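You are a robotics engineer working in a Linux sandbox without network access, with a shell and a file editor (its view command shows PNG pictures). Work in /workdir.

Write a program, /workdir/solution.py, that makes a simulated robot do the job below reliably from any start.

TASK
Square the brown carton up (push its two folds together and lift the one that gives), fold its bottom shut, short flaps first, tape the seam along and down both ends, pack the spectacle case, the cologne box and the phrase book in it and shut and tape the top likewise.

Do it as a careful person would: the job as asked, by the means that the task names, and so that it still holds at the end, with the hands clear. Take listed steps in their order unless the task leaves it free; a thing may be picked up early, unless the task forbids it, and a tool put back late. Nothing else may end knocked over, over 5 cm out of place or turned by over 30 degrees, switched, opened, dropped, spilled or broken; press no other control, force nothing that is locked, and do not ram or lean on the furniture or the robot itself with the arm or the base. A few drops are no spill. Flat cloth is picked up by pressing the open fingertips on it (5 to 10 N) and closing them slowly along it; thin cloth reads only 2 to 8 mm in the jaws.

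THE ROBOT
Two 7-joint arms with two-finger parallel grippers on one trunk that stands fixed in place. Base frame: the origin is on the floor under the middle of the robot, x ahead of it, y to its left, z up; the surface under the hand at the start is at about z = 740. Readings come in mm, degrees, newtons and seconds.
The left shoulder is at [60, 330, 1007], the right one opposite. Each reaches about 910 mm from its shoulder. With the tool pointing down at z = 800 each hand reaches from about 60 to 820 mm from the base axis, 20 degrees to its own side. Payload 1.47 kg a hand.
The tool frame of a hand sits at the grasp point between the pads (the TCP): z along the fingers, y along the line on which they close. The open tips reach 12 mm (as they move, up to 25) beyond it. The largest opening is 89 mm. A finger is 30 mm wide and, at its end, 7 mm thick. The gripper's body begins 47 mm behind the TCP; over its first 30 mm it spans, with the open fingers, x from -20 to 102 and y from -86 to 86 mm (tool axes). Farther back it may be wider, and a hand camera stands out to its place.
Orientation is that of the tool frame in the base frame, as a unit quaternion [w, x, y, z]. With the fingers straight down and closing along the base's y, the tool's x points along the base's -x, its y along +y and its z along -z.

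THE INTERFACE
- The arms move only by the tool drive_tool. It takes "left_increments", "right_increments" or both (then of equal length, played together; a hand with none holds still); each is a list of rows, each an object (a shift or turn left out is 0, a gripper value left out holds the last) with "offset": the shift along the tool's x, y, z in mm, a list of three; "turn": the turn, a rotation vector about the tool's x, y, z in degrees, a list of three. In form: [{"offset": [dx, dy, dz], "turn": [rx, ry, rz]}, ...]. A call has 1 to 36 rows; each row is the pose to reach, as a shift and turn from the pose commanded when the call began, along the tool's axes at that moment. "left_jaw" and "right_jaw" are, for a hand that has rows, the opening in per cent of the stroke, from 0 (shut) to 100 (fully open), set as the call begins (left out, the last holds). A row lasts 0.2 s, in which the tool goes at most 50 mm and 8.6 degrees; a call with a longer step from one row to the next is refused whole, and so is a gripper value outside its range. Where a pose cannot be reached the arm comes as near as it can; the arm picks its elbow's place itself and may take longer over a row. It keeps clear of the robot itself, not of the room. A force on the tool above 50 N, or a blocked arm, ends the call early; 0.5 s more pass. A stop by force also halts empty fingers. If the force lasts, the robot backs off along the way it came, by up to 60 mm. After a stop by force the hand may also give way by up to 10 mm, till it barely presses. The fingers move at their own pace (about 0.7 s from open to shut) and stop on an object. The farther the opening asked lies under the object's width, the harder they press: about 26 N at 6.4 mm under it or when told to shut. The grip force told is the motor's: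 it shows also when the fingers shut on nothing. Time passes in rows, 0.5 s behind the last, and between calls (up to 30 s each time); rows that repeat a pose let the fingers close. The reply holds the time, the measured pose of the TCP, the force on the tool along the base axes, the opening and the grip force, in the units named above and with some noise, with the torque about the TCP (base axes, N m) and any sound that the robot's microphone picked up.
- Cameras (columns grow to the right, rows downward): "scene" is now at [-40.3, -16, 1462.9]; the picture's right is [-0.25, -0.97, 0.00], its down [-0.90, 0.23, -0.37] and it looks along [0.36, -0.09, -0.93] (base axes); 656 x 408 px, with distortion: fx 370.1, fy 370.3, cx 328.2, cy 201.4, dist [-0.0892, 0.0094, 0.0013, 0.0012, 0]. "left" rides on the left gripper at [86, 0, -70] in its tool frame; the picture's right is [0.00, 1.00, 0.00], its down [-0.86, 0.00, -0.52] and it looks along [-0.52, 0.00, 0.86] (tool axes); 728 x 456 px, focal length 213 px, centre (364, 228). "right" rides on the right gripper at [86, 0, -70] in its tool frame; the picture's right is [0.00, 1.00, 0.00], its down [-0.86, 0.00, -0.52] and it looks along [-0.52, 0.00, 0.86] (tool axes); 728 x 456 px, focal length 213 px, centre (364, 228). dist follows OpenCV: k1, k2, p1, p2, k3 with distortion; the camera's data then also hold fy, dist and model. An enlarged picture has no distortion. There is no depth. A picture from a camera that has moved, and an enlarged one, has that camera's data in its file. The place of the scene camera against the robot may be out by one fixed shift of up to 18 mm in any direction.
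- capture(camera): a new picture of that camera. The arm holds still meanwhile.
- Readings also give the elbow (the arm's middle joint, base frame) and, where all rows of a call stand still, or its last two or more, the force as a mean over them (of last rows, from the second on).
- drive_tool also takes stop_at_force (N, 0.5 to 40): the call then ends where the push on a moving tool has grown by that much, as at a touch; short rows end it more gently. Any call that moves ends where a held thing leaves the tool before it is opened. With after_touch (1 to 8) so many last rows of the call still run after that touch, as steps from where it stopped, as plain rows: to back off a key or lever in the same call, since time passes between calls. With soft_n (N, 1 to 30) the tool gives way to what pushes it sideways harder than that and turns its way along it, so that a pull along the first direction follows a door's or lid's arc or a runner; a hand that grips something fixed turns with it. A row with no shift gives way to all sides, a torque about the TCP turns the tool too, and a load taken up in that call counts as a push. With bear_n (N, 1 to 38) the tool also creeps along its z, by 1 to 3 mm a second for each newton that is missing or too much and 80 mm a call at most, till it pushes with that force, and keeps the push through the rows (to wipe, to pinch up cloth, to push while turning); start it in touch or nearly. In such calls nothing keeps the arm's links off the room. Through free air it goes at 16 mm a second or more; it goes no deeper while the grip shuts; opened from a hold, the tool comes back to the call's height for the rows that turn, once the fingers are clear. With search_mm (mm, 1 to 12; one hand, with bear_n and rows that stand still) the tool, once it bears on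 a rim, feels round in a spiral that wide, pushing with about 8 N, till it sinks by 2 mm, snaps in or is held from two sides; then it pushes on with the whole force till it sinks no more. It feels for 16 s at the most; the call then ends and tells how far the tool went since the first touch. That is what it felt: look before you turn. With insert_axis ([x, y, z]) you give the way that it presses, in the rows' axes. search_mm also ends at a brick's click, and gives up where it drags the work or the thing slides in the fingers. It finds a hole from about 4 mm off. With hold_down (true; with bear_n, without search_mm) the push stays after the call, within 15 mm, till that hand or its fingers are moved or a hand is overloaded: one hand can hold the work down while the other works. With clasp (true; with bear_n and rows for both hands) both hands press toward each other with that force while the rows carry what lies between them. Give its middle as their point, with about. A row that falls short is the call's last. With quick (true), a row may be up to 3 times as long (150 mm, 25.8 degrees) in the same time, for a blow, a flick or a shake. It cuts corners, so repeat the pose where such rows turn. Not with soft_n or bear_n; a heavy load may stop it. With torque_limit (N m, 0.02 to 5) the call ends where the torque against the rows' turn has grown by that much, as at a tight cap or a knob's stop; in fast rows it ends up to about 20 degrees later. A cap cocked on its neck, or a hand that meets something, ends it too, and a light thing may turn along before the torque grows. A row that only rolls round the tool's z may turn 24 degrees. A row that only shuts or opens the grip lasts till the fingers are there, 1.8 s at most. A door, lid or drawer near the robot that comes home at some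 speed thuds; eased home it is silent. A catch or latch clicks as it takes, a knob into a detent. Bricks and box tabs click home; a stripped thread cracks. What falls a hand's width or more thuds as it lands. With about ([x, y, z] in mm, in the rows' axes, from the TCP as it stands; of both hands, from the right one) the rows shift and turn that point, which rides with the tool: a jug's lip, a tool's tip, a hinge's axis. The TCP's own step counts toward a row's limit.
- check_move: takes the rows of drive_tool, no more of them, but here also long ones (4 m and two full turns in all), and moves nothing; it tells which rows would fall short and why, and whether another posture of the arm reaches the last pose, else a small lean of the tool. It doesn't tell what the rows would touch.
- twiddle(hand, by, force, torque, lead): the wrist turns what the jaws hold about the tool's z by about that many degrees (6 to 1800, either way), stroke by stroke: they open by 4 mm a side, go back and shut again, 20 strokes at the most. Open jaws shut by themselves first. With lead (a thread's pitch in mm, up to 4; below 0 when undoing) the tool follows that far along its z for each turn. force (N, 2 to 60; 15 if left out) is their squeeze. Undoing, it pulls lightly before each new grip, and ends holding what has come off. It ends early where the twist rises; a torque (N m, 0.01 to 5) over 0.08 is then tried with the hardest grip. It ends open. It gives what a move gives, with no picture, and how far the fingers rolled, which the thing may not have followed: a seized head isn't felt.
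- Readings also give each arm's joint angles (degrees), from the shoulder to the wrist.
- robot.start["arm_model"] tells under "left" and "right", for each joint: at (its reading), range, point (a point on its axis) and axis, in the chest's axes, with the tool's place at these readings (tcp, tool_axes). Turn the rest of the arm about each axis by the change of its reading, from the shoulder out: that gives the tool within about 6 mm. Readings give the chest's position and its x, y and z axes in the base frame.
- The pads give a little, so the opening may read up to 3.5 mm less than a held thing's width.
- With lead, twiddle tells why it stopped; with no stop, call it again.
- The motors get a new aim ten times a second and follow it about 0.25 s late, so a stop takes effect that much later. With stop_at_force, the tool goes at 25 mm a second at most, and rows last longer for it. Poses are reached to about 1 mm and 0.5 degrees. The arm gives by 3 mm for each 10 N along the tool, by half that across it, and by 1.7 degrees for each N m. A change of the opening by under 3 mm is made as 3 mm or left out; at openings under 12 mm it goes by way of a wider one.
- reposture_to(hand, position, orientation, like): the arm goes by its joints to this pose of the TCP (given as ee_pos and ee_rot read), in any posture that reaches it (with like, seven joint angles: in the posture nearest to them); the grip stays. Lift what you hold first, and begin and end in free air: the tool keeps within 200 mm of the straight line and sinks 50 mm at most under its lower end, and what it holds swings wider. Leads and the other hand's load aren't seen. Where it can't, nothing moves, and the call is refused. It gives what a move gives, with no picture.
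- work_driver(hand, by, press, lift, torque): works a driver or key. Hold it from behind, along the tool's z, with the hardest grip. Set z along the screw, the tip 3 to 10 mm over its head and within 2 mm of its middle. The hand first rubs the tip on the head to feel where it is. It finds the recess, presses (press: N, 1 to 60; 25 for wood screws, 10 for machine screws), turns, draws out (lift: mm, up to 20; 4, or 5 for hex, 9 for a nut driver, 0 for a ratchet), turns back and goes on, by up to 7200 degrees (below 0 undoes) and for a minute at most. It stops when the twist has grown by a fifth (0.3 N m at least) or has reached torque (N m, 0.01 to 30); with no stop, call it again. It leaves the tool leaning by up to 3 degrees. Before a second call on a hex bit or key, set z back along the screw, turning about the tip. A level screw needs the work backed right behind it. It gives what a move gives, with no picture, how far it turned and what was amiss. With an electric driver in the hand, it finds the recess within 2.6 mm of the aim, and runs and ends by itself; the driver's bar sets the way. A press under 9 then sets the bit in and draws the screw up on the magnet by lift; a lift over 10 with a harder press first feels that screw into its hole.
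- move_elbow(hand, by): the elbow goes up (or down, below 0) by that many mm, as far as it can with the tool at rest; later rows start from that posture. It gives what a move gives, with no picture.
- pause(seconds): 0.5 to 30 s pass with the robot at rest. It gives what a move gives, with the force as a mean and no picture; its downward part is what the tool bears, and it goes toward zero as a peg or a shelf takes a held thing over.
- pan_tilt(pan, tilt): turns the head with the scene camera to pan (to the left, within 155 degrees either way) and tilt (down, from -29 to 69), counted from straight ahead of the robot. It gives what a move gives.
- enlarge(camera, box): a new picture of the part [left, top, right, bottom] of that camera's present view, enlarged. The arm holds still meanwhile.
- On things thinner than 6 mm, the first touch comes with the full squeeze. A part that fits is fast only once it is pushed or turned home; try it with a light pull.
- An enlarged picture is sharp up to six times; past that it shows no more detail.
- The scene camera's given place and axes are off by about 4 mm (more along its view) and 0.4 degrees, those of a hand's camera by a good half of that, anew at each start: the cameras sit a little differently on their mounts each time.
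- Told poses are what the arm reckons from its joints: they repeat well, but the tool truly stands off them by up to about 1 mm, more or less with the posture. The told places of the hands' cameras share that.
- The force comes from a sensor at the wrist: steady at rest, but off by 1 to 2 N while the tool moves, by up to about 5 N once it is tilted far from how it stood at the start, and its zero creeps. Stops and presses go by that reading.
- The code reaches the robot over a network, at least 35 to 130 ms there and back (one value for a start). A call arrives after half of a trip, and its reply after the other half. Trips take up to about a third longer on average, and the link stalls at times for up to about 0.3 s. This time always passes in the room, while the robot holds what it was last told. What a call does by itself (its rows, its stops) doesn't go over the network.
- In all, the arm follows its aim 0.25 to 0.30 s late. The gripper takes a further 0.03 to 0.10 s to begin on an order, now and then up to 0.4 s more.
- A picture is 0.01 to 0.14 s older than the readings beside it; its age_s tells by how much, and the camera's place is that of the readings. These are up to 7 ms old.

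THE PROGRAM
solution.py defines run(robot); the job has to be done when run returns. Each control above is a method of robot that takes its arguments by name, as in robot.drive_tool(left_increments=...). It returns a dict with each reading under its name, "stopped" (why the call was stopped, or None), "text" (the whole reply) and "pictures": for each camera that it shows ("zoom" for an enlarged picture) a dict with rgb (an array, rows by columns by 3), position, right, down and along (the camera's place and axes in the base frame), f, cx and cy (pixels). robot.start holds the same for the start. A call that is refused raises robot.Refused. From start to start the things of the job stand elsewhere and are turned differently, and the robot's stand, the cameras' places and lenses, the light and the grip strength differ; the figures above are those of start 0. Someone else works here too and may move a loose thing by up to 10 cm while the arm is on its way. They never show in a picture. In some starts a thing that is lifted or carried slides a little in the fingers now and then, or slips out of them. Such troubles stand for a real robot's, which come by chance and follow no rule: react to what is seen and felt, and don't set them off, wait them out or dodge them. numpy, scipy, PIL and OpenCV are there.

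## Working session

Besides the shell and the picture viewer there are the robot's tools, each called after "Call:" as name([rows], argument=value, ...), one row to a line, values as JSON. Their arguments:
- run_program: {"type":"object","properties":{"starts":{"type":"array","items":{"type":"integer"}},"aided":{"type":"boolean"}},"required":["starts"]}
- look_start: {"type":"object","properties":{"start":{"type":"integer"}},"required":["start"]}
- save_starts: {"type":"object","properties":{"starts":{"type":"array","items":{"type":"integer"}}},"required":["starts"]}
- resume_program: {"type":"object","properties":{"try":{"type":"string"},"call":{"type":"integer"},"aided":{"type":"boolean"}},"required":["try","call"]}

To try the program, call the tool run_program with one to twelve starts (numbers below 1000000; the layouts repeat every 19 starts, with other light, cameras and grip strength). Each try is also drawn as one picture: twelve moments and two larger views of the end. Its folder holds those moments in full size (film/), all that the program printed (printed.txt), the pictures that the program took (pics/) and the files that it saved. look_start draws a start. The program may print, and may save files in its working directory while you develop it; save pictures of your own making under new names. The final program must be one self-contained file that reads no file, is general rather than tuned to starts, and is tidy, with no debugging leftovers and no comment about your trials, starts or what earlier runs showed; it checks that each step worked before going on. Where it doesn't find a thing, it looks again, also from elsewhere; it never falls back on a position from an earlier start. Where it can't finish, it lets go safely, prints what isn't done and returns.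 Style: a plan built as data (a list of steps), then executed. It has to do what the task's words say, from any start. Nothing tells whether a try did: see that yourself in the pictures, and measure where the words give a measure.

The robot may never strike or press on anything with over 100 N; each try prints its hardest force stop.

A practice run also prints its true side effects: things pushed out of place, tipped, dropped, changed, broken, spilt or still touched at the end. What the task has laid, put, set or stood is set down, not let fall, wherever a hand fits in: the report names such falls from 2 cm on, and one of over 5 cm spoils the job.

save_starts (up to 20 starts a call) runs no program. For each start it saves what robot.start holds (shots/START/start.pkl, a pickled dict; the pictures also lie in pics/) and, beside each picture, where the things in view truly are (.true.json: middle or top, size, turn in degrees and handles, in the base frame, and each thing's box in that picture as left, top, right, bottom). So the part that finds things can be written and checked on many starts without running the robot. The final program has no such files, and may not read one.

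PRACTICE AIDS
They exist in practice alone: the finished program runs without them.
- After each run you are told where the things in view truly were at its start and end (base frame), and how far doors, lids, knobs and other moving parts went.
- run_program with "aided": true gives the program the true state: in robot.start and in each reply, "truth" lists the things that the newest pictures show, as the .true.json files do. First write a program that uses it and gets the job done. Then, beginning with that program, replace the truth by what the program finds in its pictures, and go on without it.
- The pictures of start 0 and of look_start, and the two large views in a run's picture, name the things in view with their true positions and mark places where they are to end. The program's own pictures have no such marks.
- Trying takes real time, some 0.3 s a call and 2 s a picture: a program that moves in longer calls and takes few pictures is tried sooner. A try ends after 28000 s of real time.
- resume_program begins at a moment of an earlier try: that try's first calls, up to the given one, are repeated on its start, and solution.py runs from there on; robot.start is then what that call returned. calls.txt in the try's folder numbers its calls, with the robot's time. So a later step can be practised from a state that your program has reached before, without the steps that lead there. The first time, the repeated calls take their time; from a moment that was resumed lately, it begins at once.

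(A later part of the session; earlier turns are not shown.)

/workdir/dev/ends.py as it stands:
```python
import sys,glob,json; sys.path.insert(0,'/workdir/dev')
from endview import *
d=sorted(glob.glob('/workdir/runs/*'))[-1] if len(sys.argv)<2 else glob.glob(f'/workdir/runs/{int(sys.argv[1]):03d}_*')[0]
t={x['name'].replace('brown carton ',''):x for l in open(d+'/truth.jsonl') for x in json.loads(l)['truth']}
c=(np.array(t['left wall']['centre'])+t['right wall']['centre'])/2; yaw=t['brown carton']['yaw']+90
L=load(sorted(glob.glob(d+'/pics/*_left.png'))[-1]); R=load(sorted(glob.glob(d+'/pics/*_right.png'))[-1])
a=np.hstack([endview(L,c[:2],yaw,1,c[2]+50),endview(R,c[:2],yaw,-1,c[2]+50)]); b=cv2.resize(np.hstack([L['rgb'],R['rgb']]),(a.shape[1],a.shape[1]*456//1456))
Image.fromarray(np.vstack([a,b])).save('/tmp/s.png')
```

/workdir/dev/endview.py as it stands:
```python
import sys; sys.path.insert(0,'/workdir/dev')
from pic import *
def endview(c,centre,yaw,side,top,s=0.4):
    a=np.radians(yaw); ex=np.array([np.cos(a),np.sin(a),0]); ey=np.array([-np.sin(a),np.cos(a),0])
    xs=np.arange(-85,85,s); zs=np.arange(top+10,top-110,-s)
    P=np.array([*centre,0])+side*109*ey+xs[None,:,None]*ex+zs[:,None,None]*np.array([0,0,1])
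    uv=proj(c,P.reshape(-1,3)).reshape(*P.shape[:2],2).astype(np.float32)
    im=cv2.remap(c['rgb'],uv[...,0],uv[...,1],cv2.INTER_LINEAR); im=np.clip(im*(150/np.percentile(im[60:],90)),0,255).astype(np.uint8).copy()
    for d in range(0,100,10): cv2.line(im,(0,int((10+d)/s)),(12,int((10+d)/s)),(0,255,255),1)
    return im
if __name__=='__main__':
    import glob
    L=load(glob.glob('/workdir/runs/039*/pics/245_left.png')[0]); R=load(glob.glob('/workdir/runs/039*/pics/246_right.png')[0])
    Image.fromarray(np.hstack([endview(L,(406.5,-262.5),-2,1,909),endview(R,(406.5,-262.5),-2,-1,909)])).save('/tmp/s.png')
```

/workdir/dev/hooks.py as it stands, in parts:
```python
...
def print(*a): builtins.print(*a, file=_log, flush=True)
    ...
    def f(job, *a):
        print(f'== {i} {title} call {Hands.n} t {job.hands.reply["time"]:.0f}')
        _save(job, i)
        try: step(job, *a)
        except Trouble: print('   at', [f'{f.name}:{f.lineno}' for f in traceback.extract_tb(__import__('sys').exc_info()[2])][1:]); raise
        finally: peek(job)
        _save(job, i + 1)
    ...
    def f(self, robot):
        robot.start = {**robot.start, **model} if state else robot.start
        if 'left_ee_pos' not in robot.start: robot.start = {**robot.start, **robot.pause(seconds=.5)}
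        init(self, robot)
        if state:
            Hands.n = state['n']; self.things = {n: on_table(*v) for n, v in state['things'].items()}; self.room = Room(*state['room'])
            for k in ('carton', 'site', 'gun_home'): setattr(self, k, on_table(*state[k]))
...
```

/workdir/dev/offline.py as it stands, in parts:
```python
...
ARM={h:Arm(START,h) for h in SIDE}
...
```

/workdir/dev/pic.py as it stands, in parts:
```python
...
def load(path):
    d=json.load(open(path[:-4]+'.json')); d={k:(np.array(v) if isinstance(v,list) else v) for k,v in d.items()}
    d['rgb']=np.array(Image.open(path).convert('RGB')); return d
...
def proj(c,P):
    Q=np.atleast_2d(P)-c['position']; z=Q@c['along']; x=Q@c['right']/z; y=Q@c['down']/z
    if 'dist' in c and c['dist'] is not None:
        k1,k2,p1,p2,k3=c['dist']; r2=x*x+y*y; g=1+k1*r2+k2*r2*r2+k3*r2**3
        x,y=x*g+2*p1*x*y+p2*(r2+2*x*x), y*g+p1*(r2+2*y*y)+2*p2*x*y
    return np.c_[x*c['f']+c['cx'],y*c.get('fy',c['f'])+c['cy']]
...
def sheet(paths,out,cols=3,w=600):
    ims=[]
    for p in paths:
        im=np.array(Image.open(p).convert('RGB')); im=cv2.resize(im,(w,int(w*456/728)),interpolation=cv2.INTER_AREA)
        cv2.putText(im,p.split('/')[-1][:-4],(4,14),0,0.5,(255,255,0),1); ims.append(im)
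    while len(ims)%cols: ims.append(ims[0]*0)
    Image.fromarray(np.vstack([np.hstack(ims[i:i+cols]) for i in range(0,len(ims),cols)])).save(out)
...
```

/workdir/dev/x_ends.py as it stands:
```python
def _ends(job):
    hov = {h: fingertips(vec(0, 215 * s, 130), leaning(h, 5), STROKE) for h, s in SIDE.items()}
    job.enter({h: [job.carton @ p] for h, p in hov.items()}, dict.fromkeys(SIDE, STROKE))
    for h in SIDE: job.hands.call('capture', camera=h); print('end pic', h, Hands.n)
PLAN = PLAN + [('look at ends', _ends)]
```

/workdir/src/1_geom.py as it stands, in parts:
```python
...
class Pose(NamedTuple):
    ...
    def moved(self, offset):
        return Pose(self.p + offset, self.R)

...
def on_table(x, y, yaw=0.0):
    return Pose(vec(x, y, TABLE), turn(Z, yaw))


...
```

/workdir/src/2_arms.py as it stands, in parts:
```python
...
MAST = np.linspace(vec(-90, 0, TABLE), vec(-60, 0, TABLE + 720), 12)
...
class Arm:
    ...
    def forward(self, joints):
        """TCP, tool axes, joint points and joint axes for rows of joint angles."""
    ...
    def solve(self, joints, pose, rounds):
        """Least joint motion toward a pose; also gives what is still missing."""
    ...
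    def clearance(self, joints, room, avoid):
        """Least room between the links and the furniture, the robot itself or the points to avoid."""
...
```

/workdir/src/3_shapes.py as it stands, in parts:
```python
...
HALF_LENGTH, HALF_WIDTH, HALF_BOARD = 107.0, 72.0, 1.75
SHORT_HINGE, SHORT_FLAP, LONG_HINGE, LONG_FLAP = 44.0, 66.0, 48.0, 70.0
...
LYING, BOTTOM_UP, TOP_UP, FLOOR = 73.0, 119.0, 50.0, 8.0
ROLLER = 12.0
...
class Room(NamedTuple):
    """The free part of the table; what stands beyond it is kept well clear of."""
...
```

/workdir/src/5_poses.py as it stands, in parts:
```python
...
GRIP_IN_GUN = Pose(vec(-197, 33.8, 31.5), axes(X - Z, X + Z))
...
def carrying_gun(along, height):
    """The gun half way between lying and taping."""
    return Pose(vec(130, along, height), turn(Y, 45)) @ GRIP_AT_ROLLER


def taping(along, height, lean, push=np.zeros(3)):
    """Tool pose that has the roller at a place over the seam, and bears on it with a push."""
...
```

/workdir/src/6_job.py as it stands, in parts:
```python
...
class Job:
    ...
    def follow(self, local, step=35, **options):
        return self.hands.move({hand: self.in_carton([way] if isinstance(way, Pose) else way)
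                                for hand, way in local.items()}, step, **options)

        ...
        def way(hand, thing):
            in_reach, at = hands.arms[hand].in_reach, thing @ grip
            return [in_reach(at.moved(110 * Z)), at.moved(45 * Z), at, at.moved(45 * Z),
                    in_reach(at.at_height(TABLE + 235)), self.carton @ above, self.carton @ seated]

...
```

Call:
run_program(starts=[20,21,22,25,30,32], aided=true)

```text
start 20: the program crashed; ended at 11 s after 8 calls; force stops 0; side effects: none; picture: runs/043_start20/film.png
truly, at the start (base frame, mm): brown carton middle [390.0, -40.0, 742.0], turned -90.0 degrees; spectacle case middle [370.0, 235.0, 757.0], turned -2.0 degrees; brown carton inside top [348.0, -40.0, 813.0], turned -90.0 degrees; cologne box middle [584.0, 142.0, 758.0], turned -100.0 degrees; phrase book middle [579.0, 252.0, 753.0], turned -113.0 degrees; grey paperback book middle [730.0, 470.0, 1055.0], turned -84.0 degrees; front half of the grey paperback book middle [730.0, 470.0, 1064.0], turned to -0.0 degrees (shut 0.0, open 180.0); cover of the grey paperback book middle [730.0, 470.0, 1069.0], turned to -0.0 degrees (shut 0.0, open 180.0); brown carton back top flap middle [474.0, -180.0, 751.0], turned to 0.0 degrees (shut 90.0, open 0.0); brown carton back wall middle [390.0, -180.0, 751.0], turned to 178.0 degrees (shut 90.0, open 0.0); brown carton back bottom flap middle [306.0, -180.0, 751.0], turned to 0.0 degrees (shut 90.0, open 0.0); brown carton front top flap middle [474.0, -40.0, 742.0], turned to 0.0 degrees (shut 90.0, open 0.0); brown carton left top flap middle [470.0, -5.0, 748.0], turned to 0.0 degrees (shut 90.0, open 0.0); brown carton left wall middle [390.0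, -5.0, 748.0], turned to 2.0 degrees (shut 90.0, open 0.0); brown carton front bottom flap middle [306.0, -40.0, 742.0], turned to 0.0 degrees (shut 90.0, open 0.0); brown carton left bottom flap middle [310.0, -5.0, 748.0], turned to 0.0 degrees (shut 90.0, open 0.0)
truly, at the end (base frame, mm): brown carton middle [390.0, -40.0, 742.0], turned -90.0 degrees; spectacle case middle [370.0, 235.0, 757.0], turned -2.0 degrees; brown carton inside top [348.0, -40.0, 813.0], turned -90.0 degrees; cologne box middle [584.0, 142.0, 758.0], turned -100.0 degrees; phrase book middle [579.0, 252.0, 753.0], turned -113.0 degrees
truly, parts that move: front half of the grey paperback book turns from 0 (shut) to 180 (open) degrees: -0 at the start, -0 to -0 on the way, -0 at the end; cover of the grey paperback book turns from 0 (shut) to 180 (open) degrees: -0 at the start, -0 to -0 on the way, -0 at the end; brown carton back top flap turns from 90 (shut) to 0 (open) degrees: 0 at the start, 0 to 0 on the way, 0 at the end; brown carton back wall turns from 90 (shut) to 0 (open) degrees: 178 at the start, 178 to 178 on the way, 178 at the end; brown carton back bottom flap turns from 90 (shut) to 0 (open) degrees: 0 at the start, 0 to 0 on the way, 0 at the end; brown carton front top flap turns from 90 (shut) to 0 (open) degrees: 0 at the start, 0 to 0 on the way, 0 at the end; brown carton left top flap turns from 90 (shut) to 0 (open) degrees: 0 at the start, 0 to 0 on the way, 0 at the end; brown carton left wall turns from 90 (shut) to 0 (open) degrees: 2 at the start, 2 to 2 on the way, 2 at the end
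Traceback (most recent call last):
  File "solution.py", line 854, in run
    step(job, *arguments)
    ~~~~^^^^^^^^^^^^^^^^^
  File "solution.py", line 946, in f
    try: step(job, *a)
         ~~~~^^^^^^^^^
  File "solution.py", line 547, in survey
    self.carton, self.things, self.room = self.eyes.survey()
                                          ~~~~~~~~~~~~~~~~^^
  File "solution.py", line 884, in survey
    things = {n: self.thing(n, t) for n in list(ITEMS) + ['tape gun']}
                 ~~~~~~~~~~^^^^^^
  File "solution.py", line 866, in thing
    t = t['red tape gun' if name == 'tape gun' else name]
        ~^^^^^^^^^^^^^^^^^^^^^^^^^^^^^^^^^^^^^^^^^^^^^^^^
KeyError: 'red tape gun'

start 21: the program crashed; ended at 12 s after 8 calls; force stops 0; side effects: none; picture: runs/043_start21/film.png
truly, at the start (base frame, mm): brown carton middle [458.0, -249.0, 742.0], turned -92.0 degrees; spectacle case middle [412.0, 34.0, 757.0], turned -180.0 degrees; brown carton inside top [416.0, -247.0, 813.0], turned -92.0 degrees; cologne box middle [402.0, -61.0, 758.0], turned -86.0 degrees; phrase book middle [602.0, 9.0, 753.0], turned 153.0 degrees; brown carton back wall middle [452.0, -388.0, 751.0], turned to 178.0 degrees (shut 90.0, open 0.0); brown carton back bottom flap middle [368.0, -385.0, 751.0], turned to 0.0 degrees (shut 90.0, open 0.0); brown carton back top flap middle [536.0, -392.0, 751.0], turned to 0.0 degrees (shut 90.0, open 0.0); brown carton front bottom flap middle [374.0, -245.0, 742.0], turned to 0.0 degrees (shut 90.0, open 0.0); brown carton left wall middle [459.0, -213.0, 748.0], turned to 2.0 degrees (shut 90.0, open 0.0); brown carton left bottom flap middle [379.0, -210.0, 748.0], turned to 0.0 degrees (shut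 90.0, open 0.0); brown carton front top flap middle [541.0, -252.0, 742.0], turned to 0.0 degrees (shut 90.0, open 0.0); brown carton left top flap middle [539.0, -217.0, 748.0], turned to 0.0 degrees (shut 90.0, open 0.0); red tape gun middle [587.0, -620.0, 769.0], turned -5.0 degrees
truly, at the end (base frame, mm): brown carton middle [458.0, -249.0, 742.0], turned -92.0 degrees; spectacle case middle [412.0, 34.0, 757.0], turned -180.0 degrees; brown carton inside top [416.0, -247.0, 813.0], turned -92.0 degrees; cologne box middle [402.0, -61.0, 758.0], turned -86.0 degrees; phrase book middle [602.0, 9.0, 753.0], turned 153.0 degrees; brown carton back bottom flap middle [368.0, -385.0, 751.0], turned to 0.0 degrees (shut 90.0, open 0.0)
truly, parts that move: brown carton back wall turns from 90 (shut) to 0 (open) degrees: 178 at the start, 178 to 178 on the way, 178 at the end; brown carton back bottom flap turns from 90 (shut) to 0 (open) degrees: 0 at the start, 0 to 0 on the way, 0 at the end; brown carton back top flap turns from 90 (shut) to 0 (open) degrees: 0 at the start, 0 to 0 on the way, 0 at the end; brown carton front bottom flap turns from 90 (shut) to 0 (open) degrees: 0 at the start, 0 to 0 on the way, 0 at the end; brown carton left wall turns from 90 (shut) to 0 (open) degrees: 2 at the start, 2 to 2 on the way, 2 at the end; brown carton left bottom flap turns from 90 (shut) to 0 (open) degrees: 0 at the start, 0 to 0 on the way, 0 at the end; brown carton front top flap turns from 90 (shut) to 0 (open) degrees: 0 at the start, 0 to 0 on the way, 0 at the end; brown carton left top flap turns from 90 (shut) to 0 (open) degrees: 0 at the start, 0 to 0 on the way, 0 at the end
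Traceback (most recent call last):
  File "solution.py", line 854, in run
    step(job, *arguments)
    ~~~~^^^^^^^^^^^^^^^^^
  File "solution.py", line 946, in f
    try: step(job, *a)
         ~~~~^^^^^^^^^
  File "solution.py", line 547, in survey
    self.carton, self.things, self.room = self.eyes.survey()
                                          ~~~~~~~~~~~~~~~~^^
  File "solution.py", line 884, in survey
    things = {n: self.thing(n, t) for n in list(ITEMS) + ['tape gun']}
                 ~~~~~~~~~~^^^^^^
  File "solution.py", line 866, in thing
    t = t['red tape gun' if name == 'tape gun' else name]
        ~^^^^^^^^^^^^^^^^^^^^^^^^^^^^^^^^^^^^^^^^^^^^^^^^
KeyError: 'red tape gun'

start 22: the program ran to its end; ended at 227 s after 116 calls; force stops 0; side effects: lost gun is still touched; picture: runs/043_start22/film.png
truly, at the start (base frame, mm): brown carton middle [379.0, -158.0, 742.0], turned -102.0 degrees; spectacle case middle [364.0, 185.0, 757.0], turned -34.0 degrees; brown carton inside top [337.0, -150.0, 813.0], turned -102.0 degrees; cologne box middle [506.0, 60.0, 758.0], turned -98.0 degrees; phrase book middle [618.0, 166.0, 753.0], turned 23.0 degrees; brown carton back top flap middle [433.0, -312.0, 751.0], turned to 0.0 degrees (shut 90.0, open 0.0); carton leaflet middle [765.0, -123.0, 873.0], turned -85.0 degrees; brown carton front top flap middle [461.0, -175.0, 742.0], turned to 0.0 degrees (shut 90.0, open 0.0); brown carton left top flap middle [464.0, -140.0, 748.0], turned to 0.0 degrees (shut 90.0, open 0.0); brown carton back wall middle [351.0, -295.0, 751.0], turned to 178.0 degrees (shut 90.0, open 0.0); red tape gun middle [445.0, -539.0, 769.0], turned 15.0 degrees; brown carton left wall middle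 [386.0, -124.0, 748.0], turned to 2.0 degrees (shut 90.0, open 0.0); brown carton back bottom flap middle [269.0, -279.0, 751.0], turned to 0.0 degrees (shut 90.0, open 0.0); brown carton front bottom flap middle [296.0, -142.0, 742.0], turned to 0.0 degrees (shut 90.0, open 0.0); brown carton left bottom flap middle [307.0, -108.0, 748.0], turned to 0.0 degrees (shut 90.0, open 0.0); grey paperback book middle [780.0, 420.0, 1055.0], turned -84.0 degrees
truly, at the end (base frame, mm): brown carton middle [335.0, -213.0, 859.0], turned -91.0 degrees; spectacle case middle [364.0, 185.0, 757.0], turned -34.0 degrees; brown carton inside top [407.0, -214.0, 901.0], turned -91.0 degrees; cologne box middle [506.0, 60.0, 758.0], turned -98.0 degrees; phrase book middle [618.0, 166.0, 753.0], turned 23.0 degrees; brown carton front bottom flap middle [364.0, -213.0, 929.0], turned to 52.6 degrees (shut 90.0, open 0.0); red tape gun middle [410.0, -5.0, 1050.0], turned -172.0 degrees; brown carton left bottom flap middle [407.0, -146.0, 900.0], turned to 95.6 degrees (shut 90.0, open 0.0); brown carton back bottom flap middle [450.0, -221.0, 928.0], turned to 53.3 degrees (shut 90.0, open 0.0); brown carton right bottom flap middle [408.0, -289.0, 900.0], turned to 96.0 degrees (shut 90.0, open 0.0); brown carton left wall middle [409.0, -110.0, 859.0], turned to 87.2 degrees (shut 90.0, open 0.0); brown carton right wall middle [405.0, -324.0, 859.0], turned to 87.2 degrees (shut 90.0, open 0.0); brown carton front top flap middle [336.0, -213.0, 775.0], turned to 0.4 degrees (shut 90.0, open 0.0); brown carton back wall middle [479.0, -221.0, 859.0], turned to 92.8 degrees (shut 90.0, open 0.0); brown carton left top flap middle [409.0, -110.0, 779.0], turned to 0.0 degrees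 (shut 90.0, open 0.0)
truly, parts that move: brown carton back top flap turns from 90 (shut) to 0 (open) degrees: 0 at the start, 0 to 1.4 on the way, 0.8 at the end; brown carton front top flap turns from 90 (shut) to 0 (open) degrees: 0 at the start, -0.2 to 0.4 on the way, 0.4 at the end; brown carton left top flap turns from 90 (shut) to 0 (open) degrees: 0 at the start, 0 to 0 on the way, 0 at the end; brown carton back wall turns from 90 (shut) to 0 (open) degrees: 178 at the start, 53.1 to 178 on the way, 92.8 at the end; brown carton left wall turns from 90 (shut) to 0 (open) degrees: 2 at the start, 2 to 126.9 on the way, 87.2 at the end; brown carton back bottom flap turns from 90 (shut) to 0 (open) degrees: 0 at the start, 0 to 90.5 on the way, 53.3 at the end; brown carton front bottom flap turns from 90 (shut) to 0 (open) degrees: 0 at the start, 0 to 89.4 on the way, 52.6 at the end; brown carton left bottom flap turns from 90 (shut) to 0 (open) degrees: 0 at the start, 0 to 162.7 on the way, 95.6 at the end

start 25: the program crashed; ended at 10 s after 8 calls; force stops 0; side effects: none; picture: runs/043_start25/film.png
truly, at the start (base frame, mm): brown carton middle [523.0, -201.0, 742.0], turned -89.0 degrees; spectacle case middle [407.0, 57.0, 757.0], turned 166.0 degrees; brown carton inside top [481.0, -201.0, 813.0], turned -89.0 degrees; cologne box middle [552.0, 103.0, 758.0], turned 152.0 degrees; phrase book middle [676.0, -10.0, 753.0], turned 25.0 degrees; brown carton back bottom flap middle [441.0, -342.0, 751.0], turned to 0.0 degrees (shut 90.0, open 0.0); brown carton back wall middle [525.0, -341.0, 751.0], turned to 178.0 degrees (shut 90.0, open 0.0); brown carton front bottom flap middle [440.0, -202.0, 742.0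], turned to 0.0 degrees (shut 90.0, open 0.0); brown carton left bottom flap middle [443.0, -167.0, 748.0], turned to 0.0 degrees (shut 90.0, open 0.0); brown carton left wall middle [523.0, -166.0, 748.0], turned to 2.0 degrees (shut 90.0, open 0.0); brown carton back top flap middle [609.0, -340.0, 751.0], turned to 0.0 degrees (shut 90.0, open 0.0); brown carton front top flap middle [607.0, -200.0, 742.0], turned to 0.0 degrees (shut 90.0, open 0.0); brown carton left top flap middle [603.0, -165.0, 748.0], turned to 0.0 degrees (shut 90.0, open 0.0); red tape gun middle [537.0, -630.0, 769.0], turned 36.0 degrees; carton leaflet middle [850.0, -344.0, 873.0], turned -83.0 degrees
truly, at the end (base frame, mm): brown carton middle [523.0, -201.0, 742.0], turned -89.0 degrees; spectacle case middle [407.0, 57.0, 757.0], turned 166.0 degrees; brown carton inside top [481.0, -201.0, 813.0], turned -89.0 degrees; cologne box middle [552.0, 103.0, 758.0], turned 152.0 degrees; phrase book middle [676.0, -10.0, 753.0], turned 25.0 degrees
truly, parts that move: brown carton back bottom flap turns from 90 (shut) to 0 (open) degrees: 0 at the start, 0 to 0 on the way, 0 at the end; brown carton back wall turns from 90 (shut) to 0 (open) degrees: 178 at the start, 178 to 178 on the way, 178 at the end; brown carton front bottom flap turns from 90 (shut) to 0 (open) degrees: 0 at the start, 0 to 0 on the way, 0 at the end; brown carton left bottom flap turns from 90 (shut) to 0 (open) degrees: 0 at the start, 0 to 0 on the way, 0 at the end; brown carton left wall turns from 90 (shut) to 0 (open) degrees: 2 at the start, 2 to 2 on the way, 2 at the end; brown carton back top flap turns from 90 (shut) to 0 (open) degrees: 0 at the start, 0 to 0 on the way, 0 at the end;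 brown carton front top flap turns from 90 (shut) to 0 (open) degrees: 0 at the start, 0 to 0 on the way, 0 at the end; brown carton left top flap turns from 90 (shut) to 0 (open) degrees: 0 at the start, 0 to 0 on the way, 0 at the end
Traceback (most recent call last):
  File "solution.py", line 854, in run
    step(job, *arguments)
    ~~~~^^^^^^^^^^^^^^^^^
  File "solution.py", line 946, in f
    try: step(job, *a)
         ~~~~^^^^^^^^^
  File "solution.py", line 547, in survey
    self.carton, self.things, self.room = self.eyes.survey()
                                          ~~~~~~~~~~~~~~~~^^
  File "solution.py", line 884, in survey
    things = {n: self.thing(n, t) for n in list(ITEMS) + ['tape gun']}
                 ~~~~~~~~~~^^^^^^
  File "solution.py", line 866, in thing
    t = t['red tape gun' if name == 'tape gun' else name]
        ~^^^^^^^^^^^^^^^^^^^^^^^^^^^^^^^^^^^^^^^^^^^^^^^^
KeyError: 'red tape gun'

start 30: the program crashed; ended at 10 s after 8 calls; force stops 0; side effects: none; picture: runs/043_start30/film.png
truly, at the start (base frame, mm): spectacle case middle [409.0, 49.0, 757.0], turned 21.0 degrees; brown carton inside top [535.0, -175.0, 813.0], turned -104.0 degrees; cologne box middle [612.0, 78.0, 758.0], turned 24.0 degrees; phrase book middle [738.0, 97.0, 753.0], turned -7.0 degrees; brown carton back bottom flap middle [462.0, -301.0, 751.0], turned to 0.0 degrees (shut 90.0, open 0.0); brown carton front bottom flap middle [495.0, -165.0, 742.0], turned to 0.0 degrees (shut 90.0, open 0.0); brown carton back wall middle [543.0, -321.0, 751.0], turned to 178.0 degrees (shut 90.0, open 0.0); brown carton left bottom flap middle [507.0, -132.0, 748.0], turned to 0.0 degrees (shut 90.0, open 0.0); brown carton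 left wall middle [584.0, -151.0, 748.0], turned to 2.0 degrees (shut 90.0, open 0.0); brown carton back top flap middle [625.0, -341.0, 751.0], turned to 0.0 degrees (shut 90.0, open 0.0); brown carton front top flap middle [658.0, -205.0, 742.0], turned to 0.0 degrees (shut 90.0, open 0.0); brown carton left top flap middle [662.0, -170.0, 748.0], turned to 0.0 degrees (shut 90.0, open 0.0); red tape gun middle [531.0, -552.0, 769.0], turned 12.0 degrees
truly, at the end (base frame, mm): spectacle case middle [409.0, 49.0, 757.0], turned 21.0 degrees; brown carton inside top [535.0, -175.0, 813.0], turned -104.0 degrees; cologne box middle [612.0, 78.0, 758.0], turned 24.0 degrees; phrase book middle [738.0, 97.0, 753.0], turned -7.0 degrees
truly, parts that move: brown carton back bottom flap turns from 90 (shut) to 0 (open) degrees: 0 at the start, 0 to 0 on the way, 0 at the end; brown carton front bottom flap turns from 90 (shut) to 0 (open) degrees: 0 at the start, 0 to 0 on the way, 0 at the end; brown carton back wall turns from 90 (shut) to 0 (open) degrees: 178 at the start, 178 to 178 on the way, 178 at the end; brown carton left bottom flap turns from 90 (shut) to 0 (open) degrees: 0 at the start, 0 to 0 on the way, 0 at the end; brown carton left wall turns from 90 (shut) to 0 (open) degrees: 2 at the start, 2 to 2 on the way, 2 at the end; brown carton back top flap turns from 90 (shut) to 0 (open) degrees: 0 at the start, 0 to 0 on the way, 0 at the end; brown carton front top flap turns from 90 (shut) to 0 (open) degrees: 0 at the start, 0 to 0 on the way, 0 at the end; brown carton left top flap turns from 90 (shut) to 0 (open) degrees: 0 at the start, 0 to 0 on the way, 0 at the end
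Traceback (most recent call last):
  File "solution.py", line 854, in run
    step(job, *arguments)
    ~~~~^^^^^^^^^^^^^^^^^
  File "solution.py", line 946, in f
    try: step(job, *a)
         ~~~~^^^^^^^^^
  File "solution.py", line 547, in survey
    self.carton, self.things, self.room = self.eyes.survey()
                                          ~~~~~~~~~~~~~~~~^^
  File "solution.py", line 884, in survey
    things = {n: self.thing(n, t) for n in list(ITEMS) + ['tape gun']}
                 ~~~~~~~~~~^^^^^^
  File "solution.py", line 866, in thing
    t = t['red tape gun' if name == 'tape gun' else name]
        ~^^^^^^^^^^^^^^^^^^^^^^^^^^^^^^^^^^^^^^^^^^^^^^^^
KeyError: 'red tape gun'

start 32: the program crashed; ended at 10 s after 8 calls; force stops 0; side effects: none; picture: runs/043_start32/film.png
truly, at the start (base frame, mm): brown carton middle [514.0, -129.0, 742.0], turned -87.0 degrees; spectacle case middle [381.0, 82.0, 757.0], turned -142.0 degrees; brown carton inside top [472.0, -132.0, 813.0], turned -87.0 degrees; cologne box middle [624.0, 48.0, 758.0], turned 109.0 degrees; phrase book middle [637.0, 174.0, 753.0], turned -96.0 degrees; brown carton back wall middle [522.0, -269.0, 751.0], turned to 178.0 degrees (shut 90.0, open 0.0); brown carton back top flap middle [606.0, -264.0, 751.0], turned to 0.0 degrees (shut 90.0, open 0.0); carton leaflet middle [767.0, -259.0, 873.0], turned -89.0 degrees; brown carton front top flap middle [598.0, -124.0, 742.0], turned to 0.0 degrees (shut 90.0, open 0.0); brown carton back bottom flap middle [439.0, -274.0, 751.0], turned to 0.0 degrees (shut 90.0, open 0.0); brown carton left top flap middle [592.0, -89.0, 748.0], turned to 0.0 degrees (shut 90.0, open 0.0); brown carton left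 wall middle [512.0, -94.0, 748.0], turned to 2.0 degrees (shut 90.0, open 0.0); brown carton front bottom flap middle [430.0, -134.0, 742.0], turned to 0.0 degrees (shut 90.0, open 0.0); brown carton left bottom flap middle [432.0, -99.0, 748.0], turned to 0.0 degrees (shut 90.0, open 0.0); red tape gun middle [488.0, -467.0, 769.0], turned -6.0 degrees; grey paperback book middle [780.0, 420.0, 1055.0], turned -84.0 degrees
truly, at the end (base frame, mm): brown carton middle [514.0, -129.0, 742.0], turned -87.0 degrees; spectacle case middle [381.0, 82.0, 757.0], turned -142.0 degrees; brown carton inside top [472.0, -132.0, 813.0], turned -87.0 degrees; cologne box middle [624.0, 48.0, 758.0], turned 109.0 degrees; phrase book middle [637.0, 174.0, 753.0], turned -96.0 degrees
truly, parts that move: brown carton back wall turns from 90 (shut) to 0 (open) degrees: 178 at the start, 178 to 178 on the way, 178 at the end; brown carton back top flap turns from 90 (shut) to 0 (open) degrees: 0 at the start, 0 to 0 on the way, 0 at the end; brown carton front top flap turns from 90 (shut) to 0 (open) degrees: 0 at the start, 0 to 0 on the way, 0 at the end; brown carton back bottom flap turns from 90 (shut) to 0 (open) degrees: 0 at the start, 0 to 0 on the way, 0 at the end; brown carton left top flap turns from 90 (shut) to 0 (open) degrees: 0 at the start, 0 to 0 on the way, 0 at the end; brown carton left wall turns from 90 (shut) to 0 (open) degrees: 2 at the start, 2 to 2 on the way, 2 at the end; brown carton front bottom flap turns from 90 (shut) to 0 (open) degrees: 0 at the start, 0 to 0 on the way, 0 at the end; brown carton left bottom flap turns from 90 (shut) to 0 (open) degrees: 0 at the start, 0 to 0 on the way, 0 at the end
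Traceback (most recent call last):
  File "solution.py", line 854, in run
    step(job, *arguments)
    ~~~~^^^^^^^^^^^^^^^^^
  File "solution.py", line 946, in f
    try: step(job, *a)
         ~~~~^^^^^^^^^
  File "solution.py", line 547, in survey
    self.carton, self.things, self.room = self.eyes.survey()
                                          ~~~~~~~~~~~~~~~~^^
  File "solution.py", line 884, in survey
    things = {n: self.thing(n, t) for n in list(ITEMS) + ['tape gun']}
                 ~~~~~~~~~~^^^^^^
  File "solution.py", line 866, in thing
    t = t['red tape gun' if name == 'tape gun' else name]
        ~^^^^^^^^^^^^^^^^^^^^^^^^^^^^^^^^^^^^^^^^^^^^^^^^
KeyError: 'red tape gun'
```

```bash
cd /workdir && dev/m 43
```

```text
##### 043_start25
  last: peek  wall ? ? B ? ? ? ? T ? ? ? ? [523, -201, 742] -89 0 | step 0
##### 043_start21
  last: peek  wall ? ? B ? ? ? 0 T ? ? ? ? [458, -249, 742] -92 0 | step 0
##### 043_start32
  last: peek  wall ? ? B ? ? ? ? T ? ? ? ? [514, -129, 742] -87 0 | step 0
##### 043_start30
  last: peek  wall ? ? B ? ? ? ? T ? ? ? ? | step 0
##### 043_start20
  last: peek  wall ? ? B ? ? ? ? T ? ? ? ? [390, -40, 742] -90 0 | step 0
##### 043_start22
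 [2] span 377.47134990618827
 [5] 99 r q [  77   35 -148  127   63   88  -96] merit -3
 [5] 101 l q [ 17 -17  45 129 -29   8  46] merit -6
 [5] 115 >> left hand out of reach, approached as far as the arm can: row 1 (row 1: the arm would meet the other arm; short by 21.0 mm and 0.0 degrees)
 [5] at ['tape:746', 'follow:529', 'move:292', 'play:283', 'require:26']
 [5] Could not tape the bottom: a pose is out of reach.
  last: peek  wall 87 87 B 95 96 52 53 T 0 ? 0 ? [335, -213, 859] -91 90 | step 5
```

```bash
cd /workdir && python3 - <<'EOF'
import sys,glob; sys.path.insert(0,'dev')
from pic import *
ps=[sorted(glob.glob(f'runs/043_start{s}/pics/*scene.png'))[1] for s in (20,21,25,30,32)]+[sorted(glob.glob('runs/043_start22/pics/*scene.png'))[-1]]
sheet(ps,'/tmp/s.png',3,430)
EOF
grep -h " q " runs/043_start2[015]/log.txt; cat runs/043_start22/state5.json
```

```text
   2 l q [-143   66  144  118  -36  117    1] merit 24
   4 r q [ -8 -44 -24 122 -16  98 -28] merit 24
   2 l q [-53 -38   1 123   0  95 -52] merit 25
   4 r q [-63 -38   7 123   4  95 -57] merit 24
   2 l q [-42 -38  -5 123  -3  95 -46] merit 25
   4 r q [  2 -48 -28 121 -21 101 -22] merit 25
{"n": 97, "things": {"spectacle case": [364.0, 185.0, -34.00000000000001], "cologne box": [506.0, 60.0, -8.0], "phrase book": [618.0, 166.0, 113.0], "tape gun": [594.6712204840496, -550.8665815977046, 15.000000000000002]}, "room": [250.0, 650.0, 330.0], "carton": [406.5, -215.5, 0.0], "site": [405.0, -215.0, 0.0], "gun_home": [594.6712204840496, -550.8665815977046, 15.000000000000002]}
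```

View /tmp/s.png

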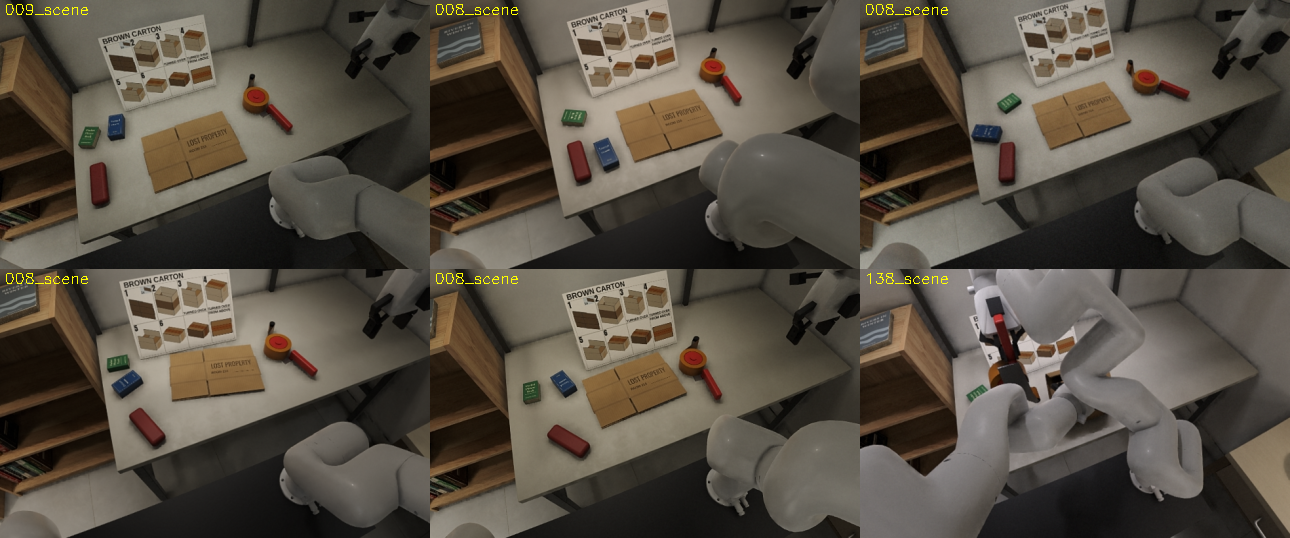

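```bash
cd /workdir
cat > /tmp/t.py <<'EOF'
exec(open('/workdir/dev/offline.py').read())
def tape_ways(middle):
    top = middle + LONG_HINGE + HALF_BOARD
    end, seam, low = HALF_LENGTH + HALF_BOARD, top + ROLLER, top - 46
    wall = end + ROLLER
    to_left_end = [carrying_gun(-wall - 60, top + 85), carrying_gun(wall + 35, top + 85), taping(wall + 40, top, 0), taping(wall + 12, low, 0)]
    off = [taping(-wall - 35, low + 10, 36), taping(-wall - 35, top, 36), to_left_end[0]]
    return to_left_end,[taping(end, seam, 0), taping(20, seam, 55), taping(-wall, seam, 55), taping(-wall, low, 55)]+off
def best(h,way,n=6,room=Room(250,650,330)):
    a=ARM[h]; first,miss=a.solve(a.seeds,way[0],40); first=first[miss<2]
    lim=np.full(len(first),99.); clr=lim.copy(); ms=lim*0; jl=np.zeros(len(first),int)
    for j,m in a.follow(first,way):
        d=np.minimum(j-a.limits[:,0],a.limits[:,1]-j); jl=np.where(d.min(1)<lim,d.argmin(1),jl); lim=np.minimum(lim,d.min(1)); clr=np.minimum(clr,a.clearance(j,room,MAST)); ms=np.maximum(ms,m)
    mer=np.min([lim,clr/2,30-10*ms],0); out=[]
    for i in np.argsort(-mer):
        if all(np.abs(first[i]-first[k]).max()>25 for k in out): out.append(i)
        if len(out)==n: break
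    for i in out: print('  ',first[i].astype(int),'lim %.0f (j%d) clr %.0f miss %.1f'%(lim[i],jl[i]+1,clr[i],ms[i]),'elbow',a.forward(first[i][None])[2][0,3].astype(int))
if __name__=='__main__':
  print(ARM['right'].limits.T)
  C=on_table(405,-215); gun=on_table(594.7,-550.9,15)
  pick=[gun@GRIP_IN_GUN.moved(h*Z) for h in(130,0,130)]
  for mid in(BOTTOM_UP,TOP_UP):
    a,b=tape_ways(mid); a=[C@p for p in a]; b=[C@p for p in b]
    print('whole',mid); best('right',pick+a+b+pick[:2],4)
    print('taping only'); best('right',a[2:]+b[:-1],4)
  print('pick only'); best('right',pick,4)
EOF
python3 /tmp/t.py
```

```text
[[-175. -116. -175.   -3. -175.  -95. -175.]
 [ 175.  118.  175.  181.  175.  178.  175.]]
whole 119.0
   [ 22 -44 -76 156  -2  18 -69] lim 24 (j4) clr 4 miss 0.0 elbow [-101 -451 1225]
   [ 27 -65 -86 152 -49  28 -34] lim 24 (j4) clr 4 miss 0.0 elbow [-152 -497 1130]
   [  94   14 -146  149   73   51 -121] lim 23 (j6) clr 4 miss 0.0 elbow [  86 -296 1301]
   [ 13 -28 -62 154  38  23 -98] lim 25 (j4) clr 4 miss 0.8 elbow [ -45 -403 1275]
taping only
   [ 20  35  15  50  20 130  44] lim 33 (j6) clr 99 miss 0.0 elbow [ 254 -243 1214]
   [ 33  35  -9  49  31 134  37] lim 31 (j6) clr 99 miss 0.0 elbow [ 243 -220 1213]
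   [  7  39  41  51   9 128  53] lim 36 (j6) clr 99 miss 0.0 elbow [ 271 -266 1206]
   [ -3  54  80  51 -12 128  70] lim 32 (j6) clr 99 miss 0.0 elbow [ 306 -292 1169]
whole 50.0
   [ -98  -17   45  149   76   55 -122] lim 2 (j1) clr 4 miss 0.0 elbow [ 104 -283 1297]
   [ 22 -43 -75 156   0  18 -71] lim 23 (j4) clr 4 miss 0.0 elbow [ -98 -448 1229]
   [ -12  -15  -36  151   60   35 -113] lim 22 (j1) clr 4 miss 2.2 elbow [  14 -351 1300]
   [  94   14 -146  149   73   51 -121] lim 26 (j7) clr 4 miss 0.0 elbow [  86 -296 1301]
taping only
   [ 20  31  13  67  19 118  37] lim 43 (j6) clr 99 miss 0.0 elbow [ 240 -249 1228]
   [ 37  31 -12  66  27 122  30] lim 41 (j6) clr 99 miss 0.0 elbow [ 225 -219 1228]
   [  4  36  39  68   8 116  46] lim 45 (j6) clr 99 miss 0.0 elbow [ 262 -281 1219]
   [-11  56  79  67 -14 117  66] lim 34 (j2) clr 99 miss 0.0 elbow [ 313 -329 1162]
pick only
   [  11  -27  -60  153   42   25 -101] lim 27 (j4) clr 4 miss 0.1 elbow [ -38 -397 1279]
   [ 27 -69 -86 152 -54  31 -31] lim 28 (j4) clr 4 miss 0.0 elbow [-157 -502 1114]
   [-160   37  109  155   18   19  -84] lim 14 (j1) clr 4 miss 0.0 elbow [ -77 -430 1251]
   [ -98  -17   45  149   76   55 -122] lim 26 (j7) clr 4 miss 0.0 elbow [ 104 -283 1297]
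```

```bash
cd /workdir && cat > /tmp/c.py <<'EOF'
import sys,glob,json; sys.path.insert(0,'dev')
from pic import *
np.set_printoptions(precision=2,suppress=True,linewidth=170)
rows={}
for k in range(19):
  for cam in('scene','left','right'):
    c=load(f'shots/{k}/pics/000_{cam}.png'); T={t['name']:t for t in json.load(open(f'shots/{k}/pics/000_{cam}.true.json'))['things']}
    im=cv2.GaussianBlur(c['rgb'].astype(np.float32),(0,0),.7); L=np.log(im+6)
    def samp(P):
        uv=proj(c,P); ok=(uv[:,0]>0)&(uv[:,0]<im.shape[1]-1)&(uv[:,1]>0)&(uv[:,1]<(im.shape[0]-1 if cam=='scene' else 250))&((P-c['position'])@c['along']>50)
        uv=uv[ok].round().astype(int); return L[uv[:,1],uv[:,0]]
    g=np.stack(np.meshgrid(np.arange(330,700,10),np.arange(-700,100,10),[740]),-1).reshape(-1,3)
    t=samp(g); f=lambda L:np.c_[L[:,0]-L[:,1],L[:,1]-L[:,2],L.mean(1)]
    if len(t)<200: continue
    ft=f(t); grey=ft[(np.abs(ft[:,0])<.2)&(np.abs(ft[:,1]-.08)<.22)&(ft[:,2]>np.percentile(ft[:,2],40))]; w=np.median(grey,0)
    rows.setdefault((cam=='scene','table abs'),[]).append(w); rows.setdefault((cam=='scene','table sd'),[]).append(grey.std(0))
    for n,t in T.items():
        if n in('spectacle case','cologne box','phrase book','brown carton back wall','red tape gun'):
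            a=np.radians(t.get('yaw',0)); R=np.array([[np.cos(a),-np.sin(a),0],[np.sin(a),np.cos(a),0],[0,0,1]])
            if n=='red tape gun':
                an=np.linspace(0,6.28,40); S={'ring':np.c_[38.2+46*np.cos(an),8.5+46*np.sin(an),0*an+27],'hub':np.c_[38.2+20*np.cos(an),8.5+20*np.sin(an),0*an+29],'handle':np.c_[np.linspace(-140,-50,40),0*an-16.4,0*an+14]}
            else:
                s=np.array(t.get('size',[100,60,4])); S={n:np.stack(np.meshgrid(np.linspace(-.3,.3,8)*s[0],np.linspace(-.3,.3,8)*s[1],[s[2]/2]),-1).reshape(-1,3)}
            for m,P in S.items():
                v=samp(P@R.T+t['centre'])
                if len(v)>30: rows.setdefault((cam=='scene',m),[]).append(np.median(f(v),0)-w)
for k in sorted(rows): v=np.array(rows[k]); print('scene' if k[0] else 'hand ',f'{k[1]:24s}',len(v),'p5',np.percentile(v,8,0),'med',np.median(v,0),'p95',np.percentile(v,92,0))
EOF
python3 /tmp/c.py
```

```text
hand  brown carton back wall   38 p5 [ 0.21  0.33 -0.74] med [ 0.23  0.35 -0.44] p95 [ 0.26  0.38 -0.31]
hand  cologne box              33 p5 [-0.46 -0.53 -1.21] med [-0.38 -0.47 -1.  ] p95 [-0.11 -0.2  -0.38]
hand  handle                   12 p5 [ 0.76 -0.02 -1.13] med [ 1.23  0.05 -1.  ] p95 [ 1.33  0.1  -0.44]
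hand  hub                      13 p5 [ 1.25  0.05 -1.01] med [ 1.31  0.09 -0.95] p95 [ 1.35  0.11 -0.82]
hand  phrase book              21 p5 [-0.5   0.25 -0.82] med [-0.37  0.29 -0.56] p95 [-0.29  0.37 -0.44]
hand  ring                     11 p5 [ 0.42  0.66 -0.74] med [ 0.48  0.92 -0.67] p95 [ 0.51  1.04 -0.55]
hand  spectacle case           35 p5 [ 0.64 -0.03 -1.64] med [ 0.84 -0.   -1.37] p95 [ 0.93  0.05 -0.91]
hand  table abs                38 p5 [0.02 0.05 4.71] med [0.06 0.13 4.84] p95 [0.1  0.16 5.18]
hand  table sd                 38 p5 [0.01 0.01 0.1 ] med [0.02 0.02 0.12] p95 [0.03 0.04 0.15]
scene brown carton back wall   19 p5 [ 0.2   0.35 -0.68] med [ 0.22  0.36 -0.4 ] p95 [ 0.25  0.38 -0.32]
scene cologne box              19 p5 [-0.4  -0.46 -1.06] med [-0.31 -0.4  -0.82] p95 [-0.21 -0.33 -0.68]
scene handle                   12 p5 [-0.02 -0.02 -1.19] med [ 0.97  0.05 -1.  ] p95 [ 1.17  0.08 -0.57]
scene hub                      12 p5 [-0.01 -0.01 -1.02] med [ 1.25  0.09 -0.92] p95 [ 1.32  0.15 -0.49]
scene phrase book              19 p5 [-0.47  0.27 -0.82] med [-0.39  0.3  -0.67] p95 [-0.34  0.34 -0.51]
scene ring                     12 p5 [-0.01 -0.01 -0.95] med [ 0.46  0.66 -0.76] p95 [ 0.5   0.88 -0.5 ]
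scene spectacle case           19 p5 [ 0.67 -0.02 -1.44] med [ 0.71 -0.01 -1.18] p95 [ 0.8   0.01 -0.94]
scene table abs                19 p5 [0.02 0.07 4.86] med [0.06 0.11 4.97] p95 [0.11 0.15 5.13]
scene table sd                 19 p5 [0.01 0.02 0.09] med [0.02 0.02 0.12] p95 [0.02 0.03 0.14]
```

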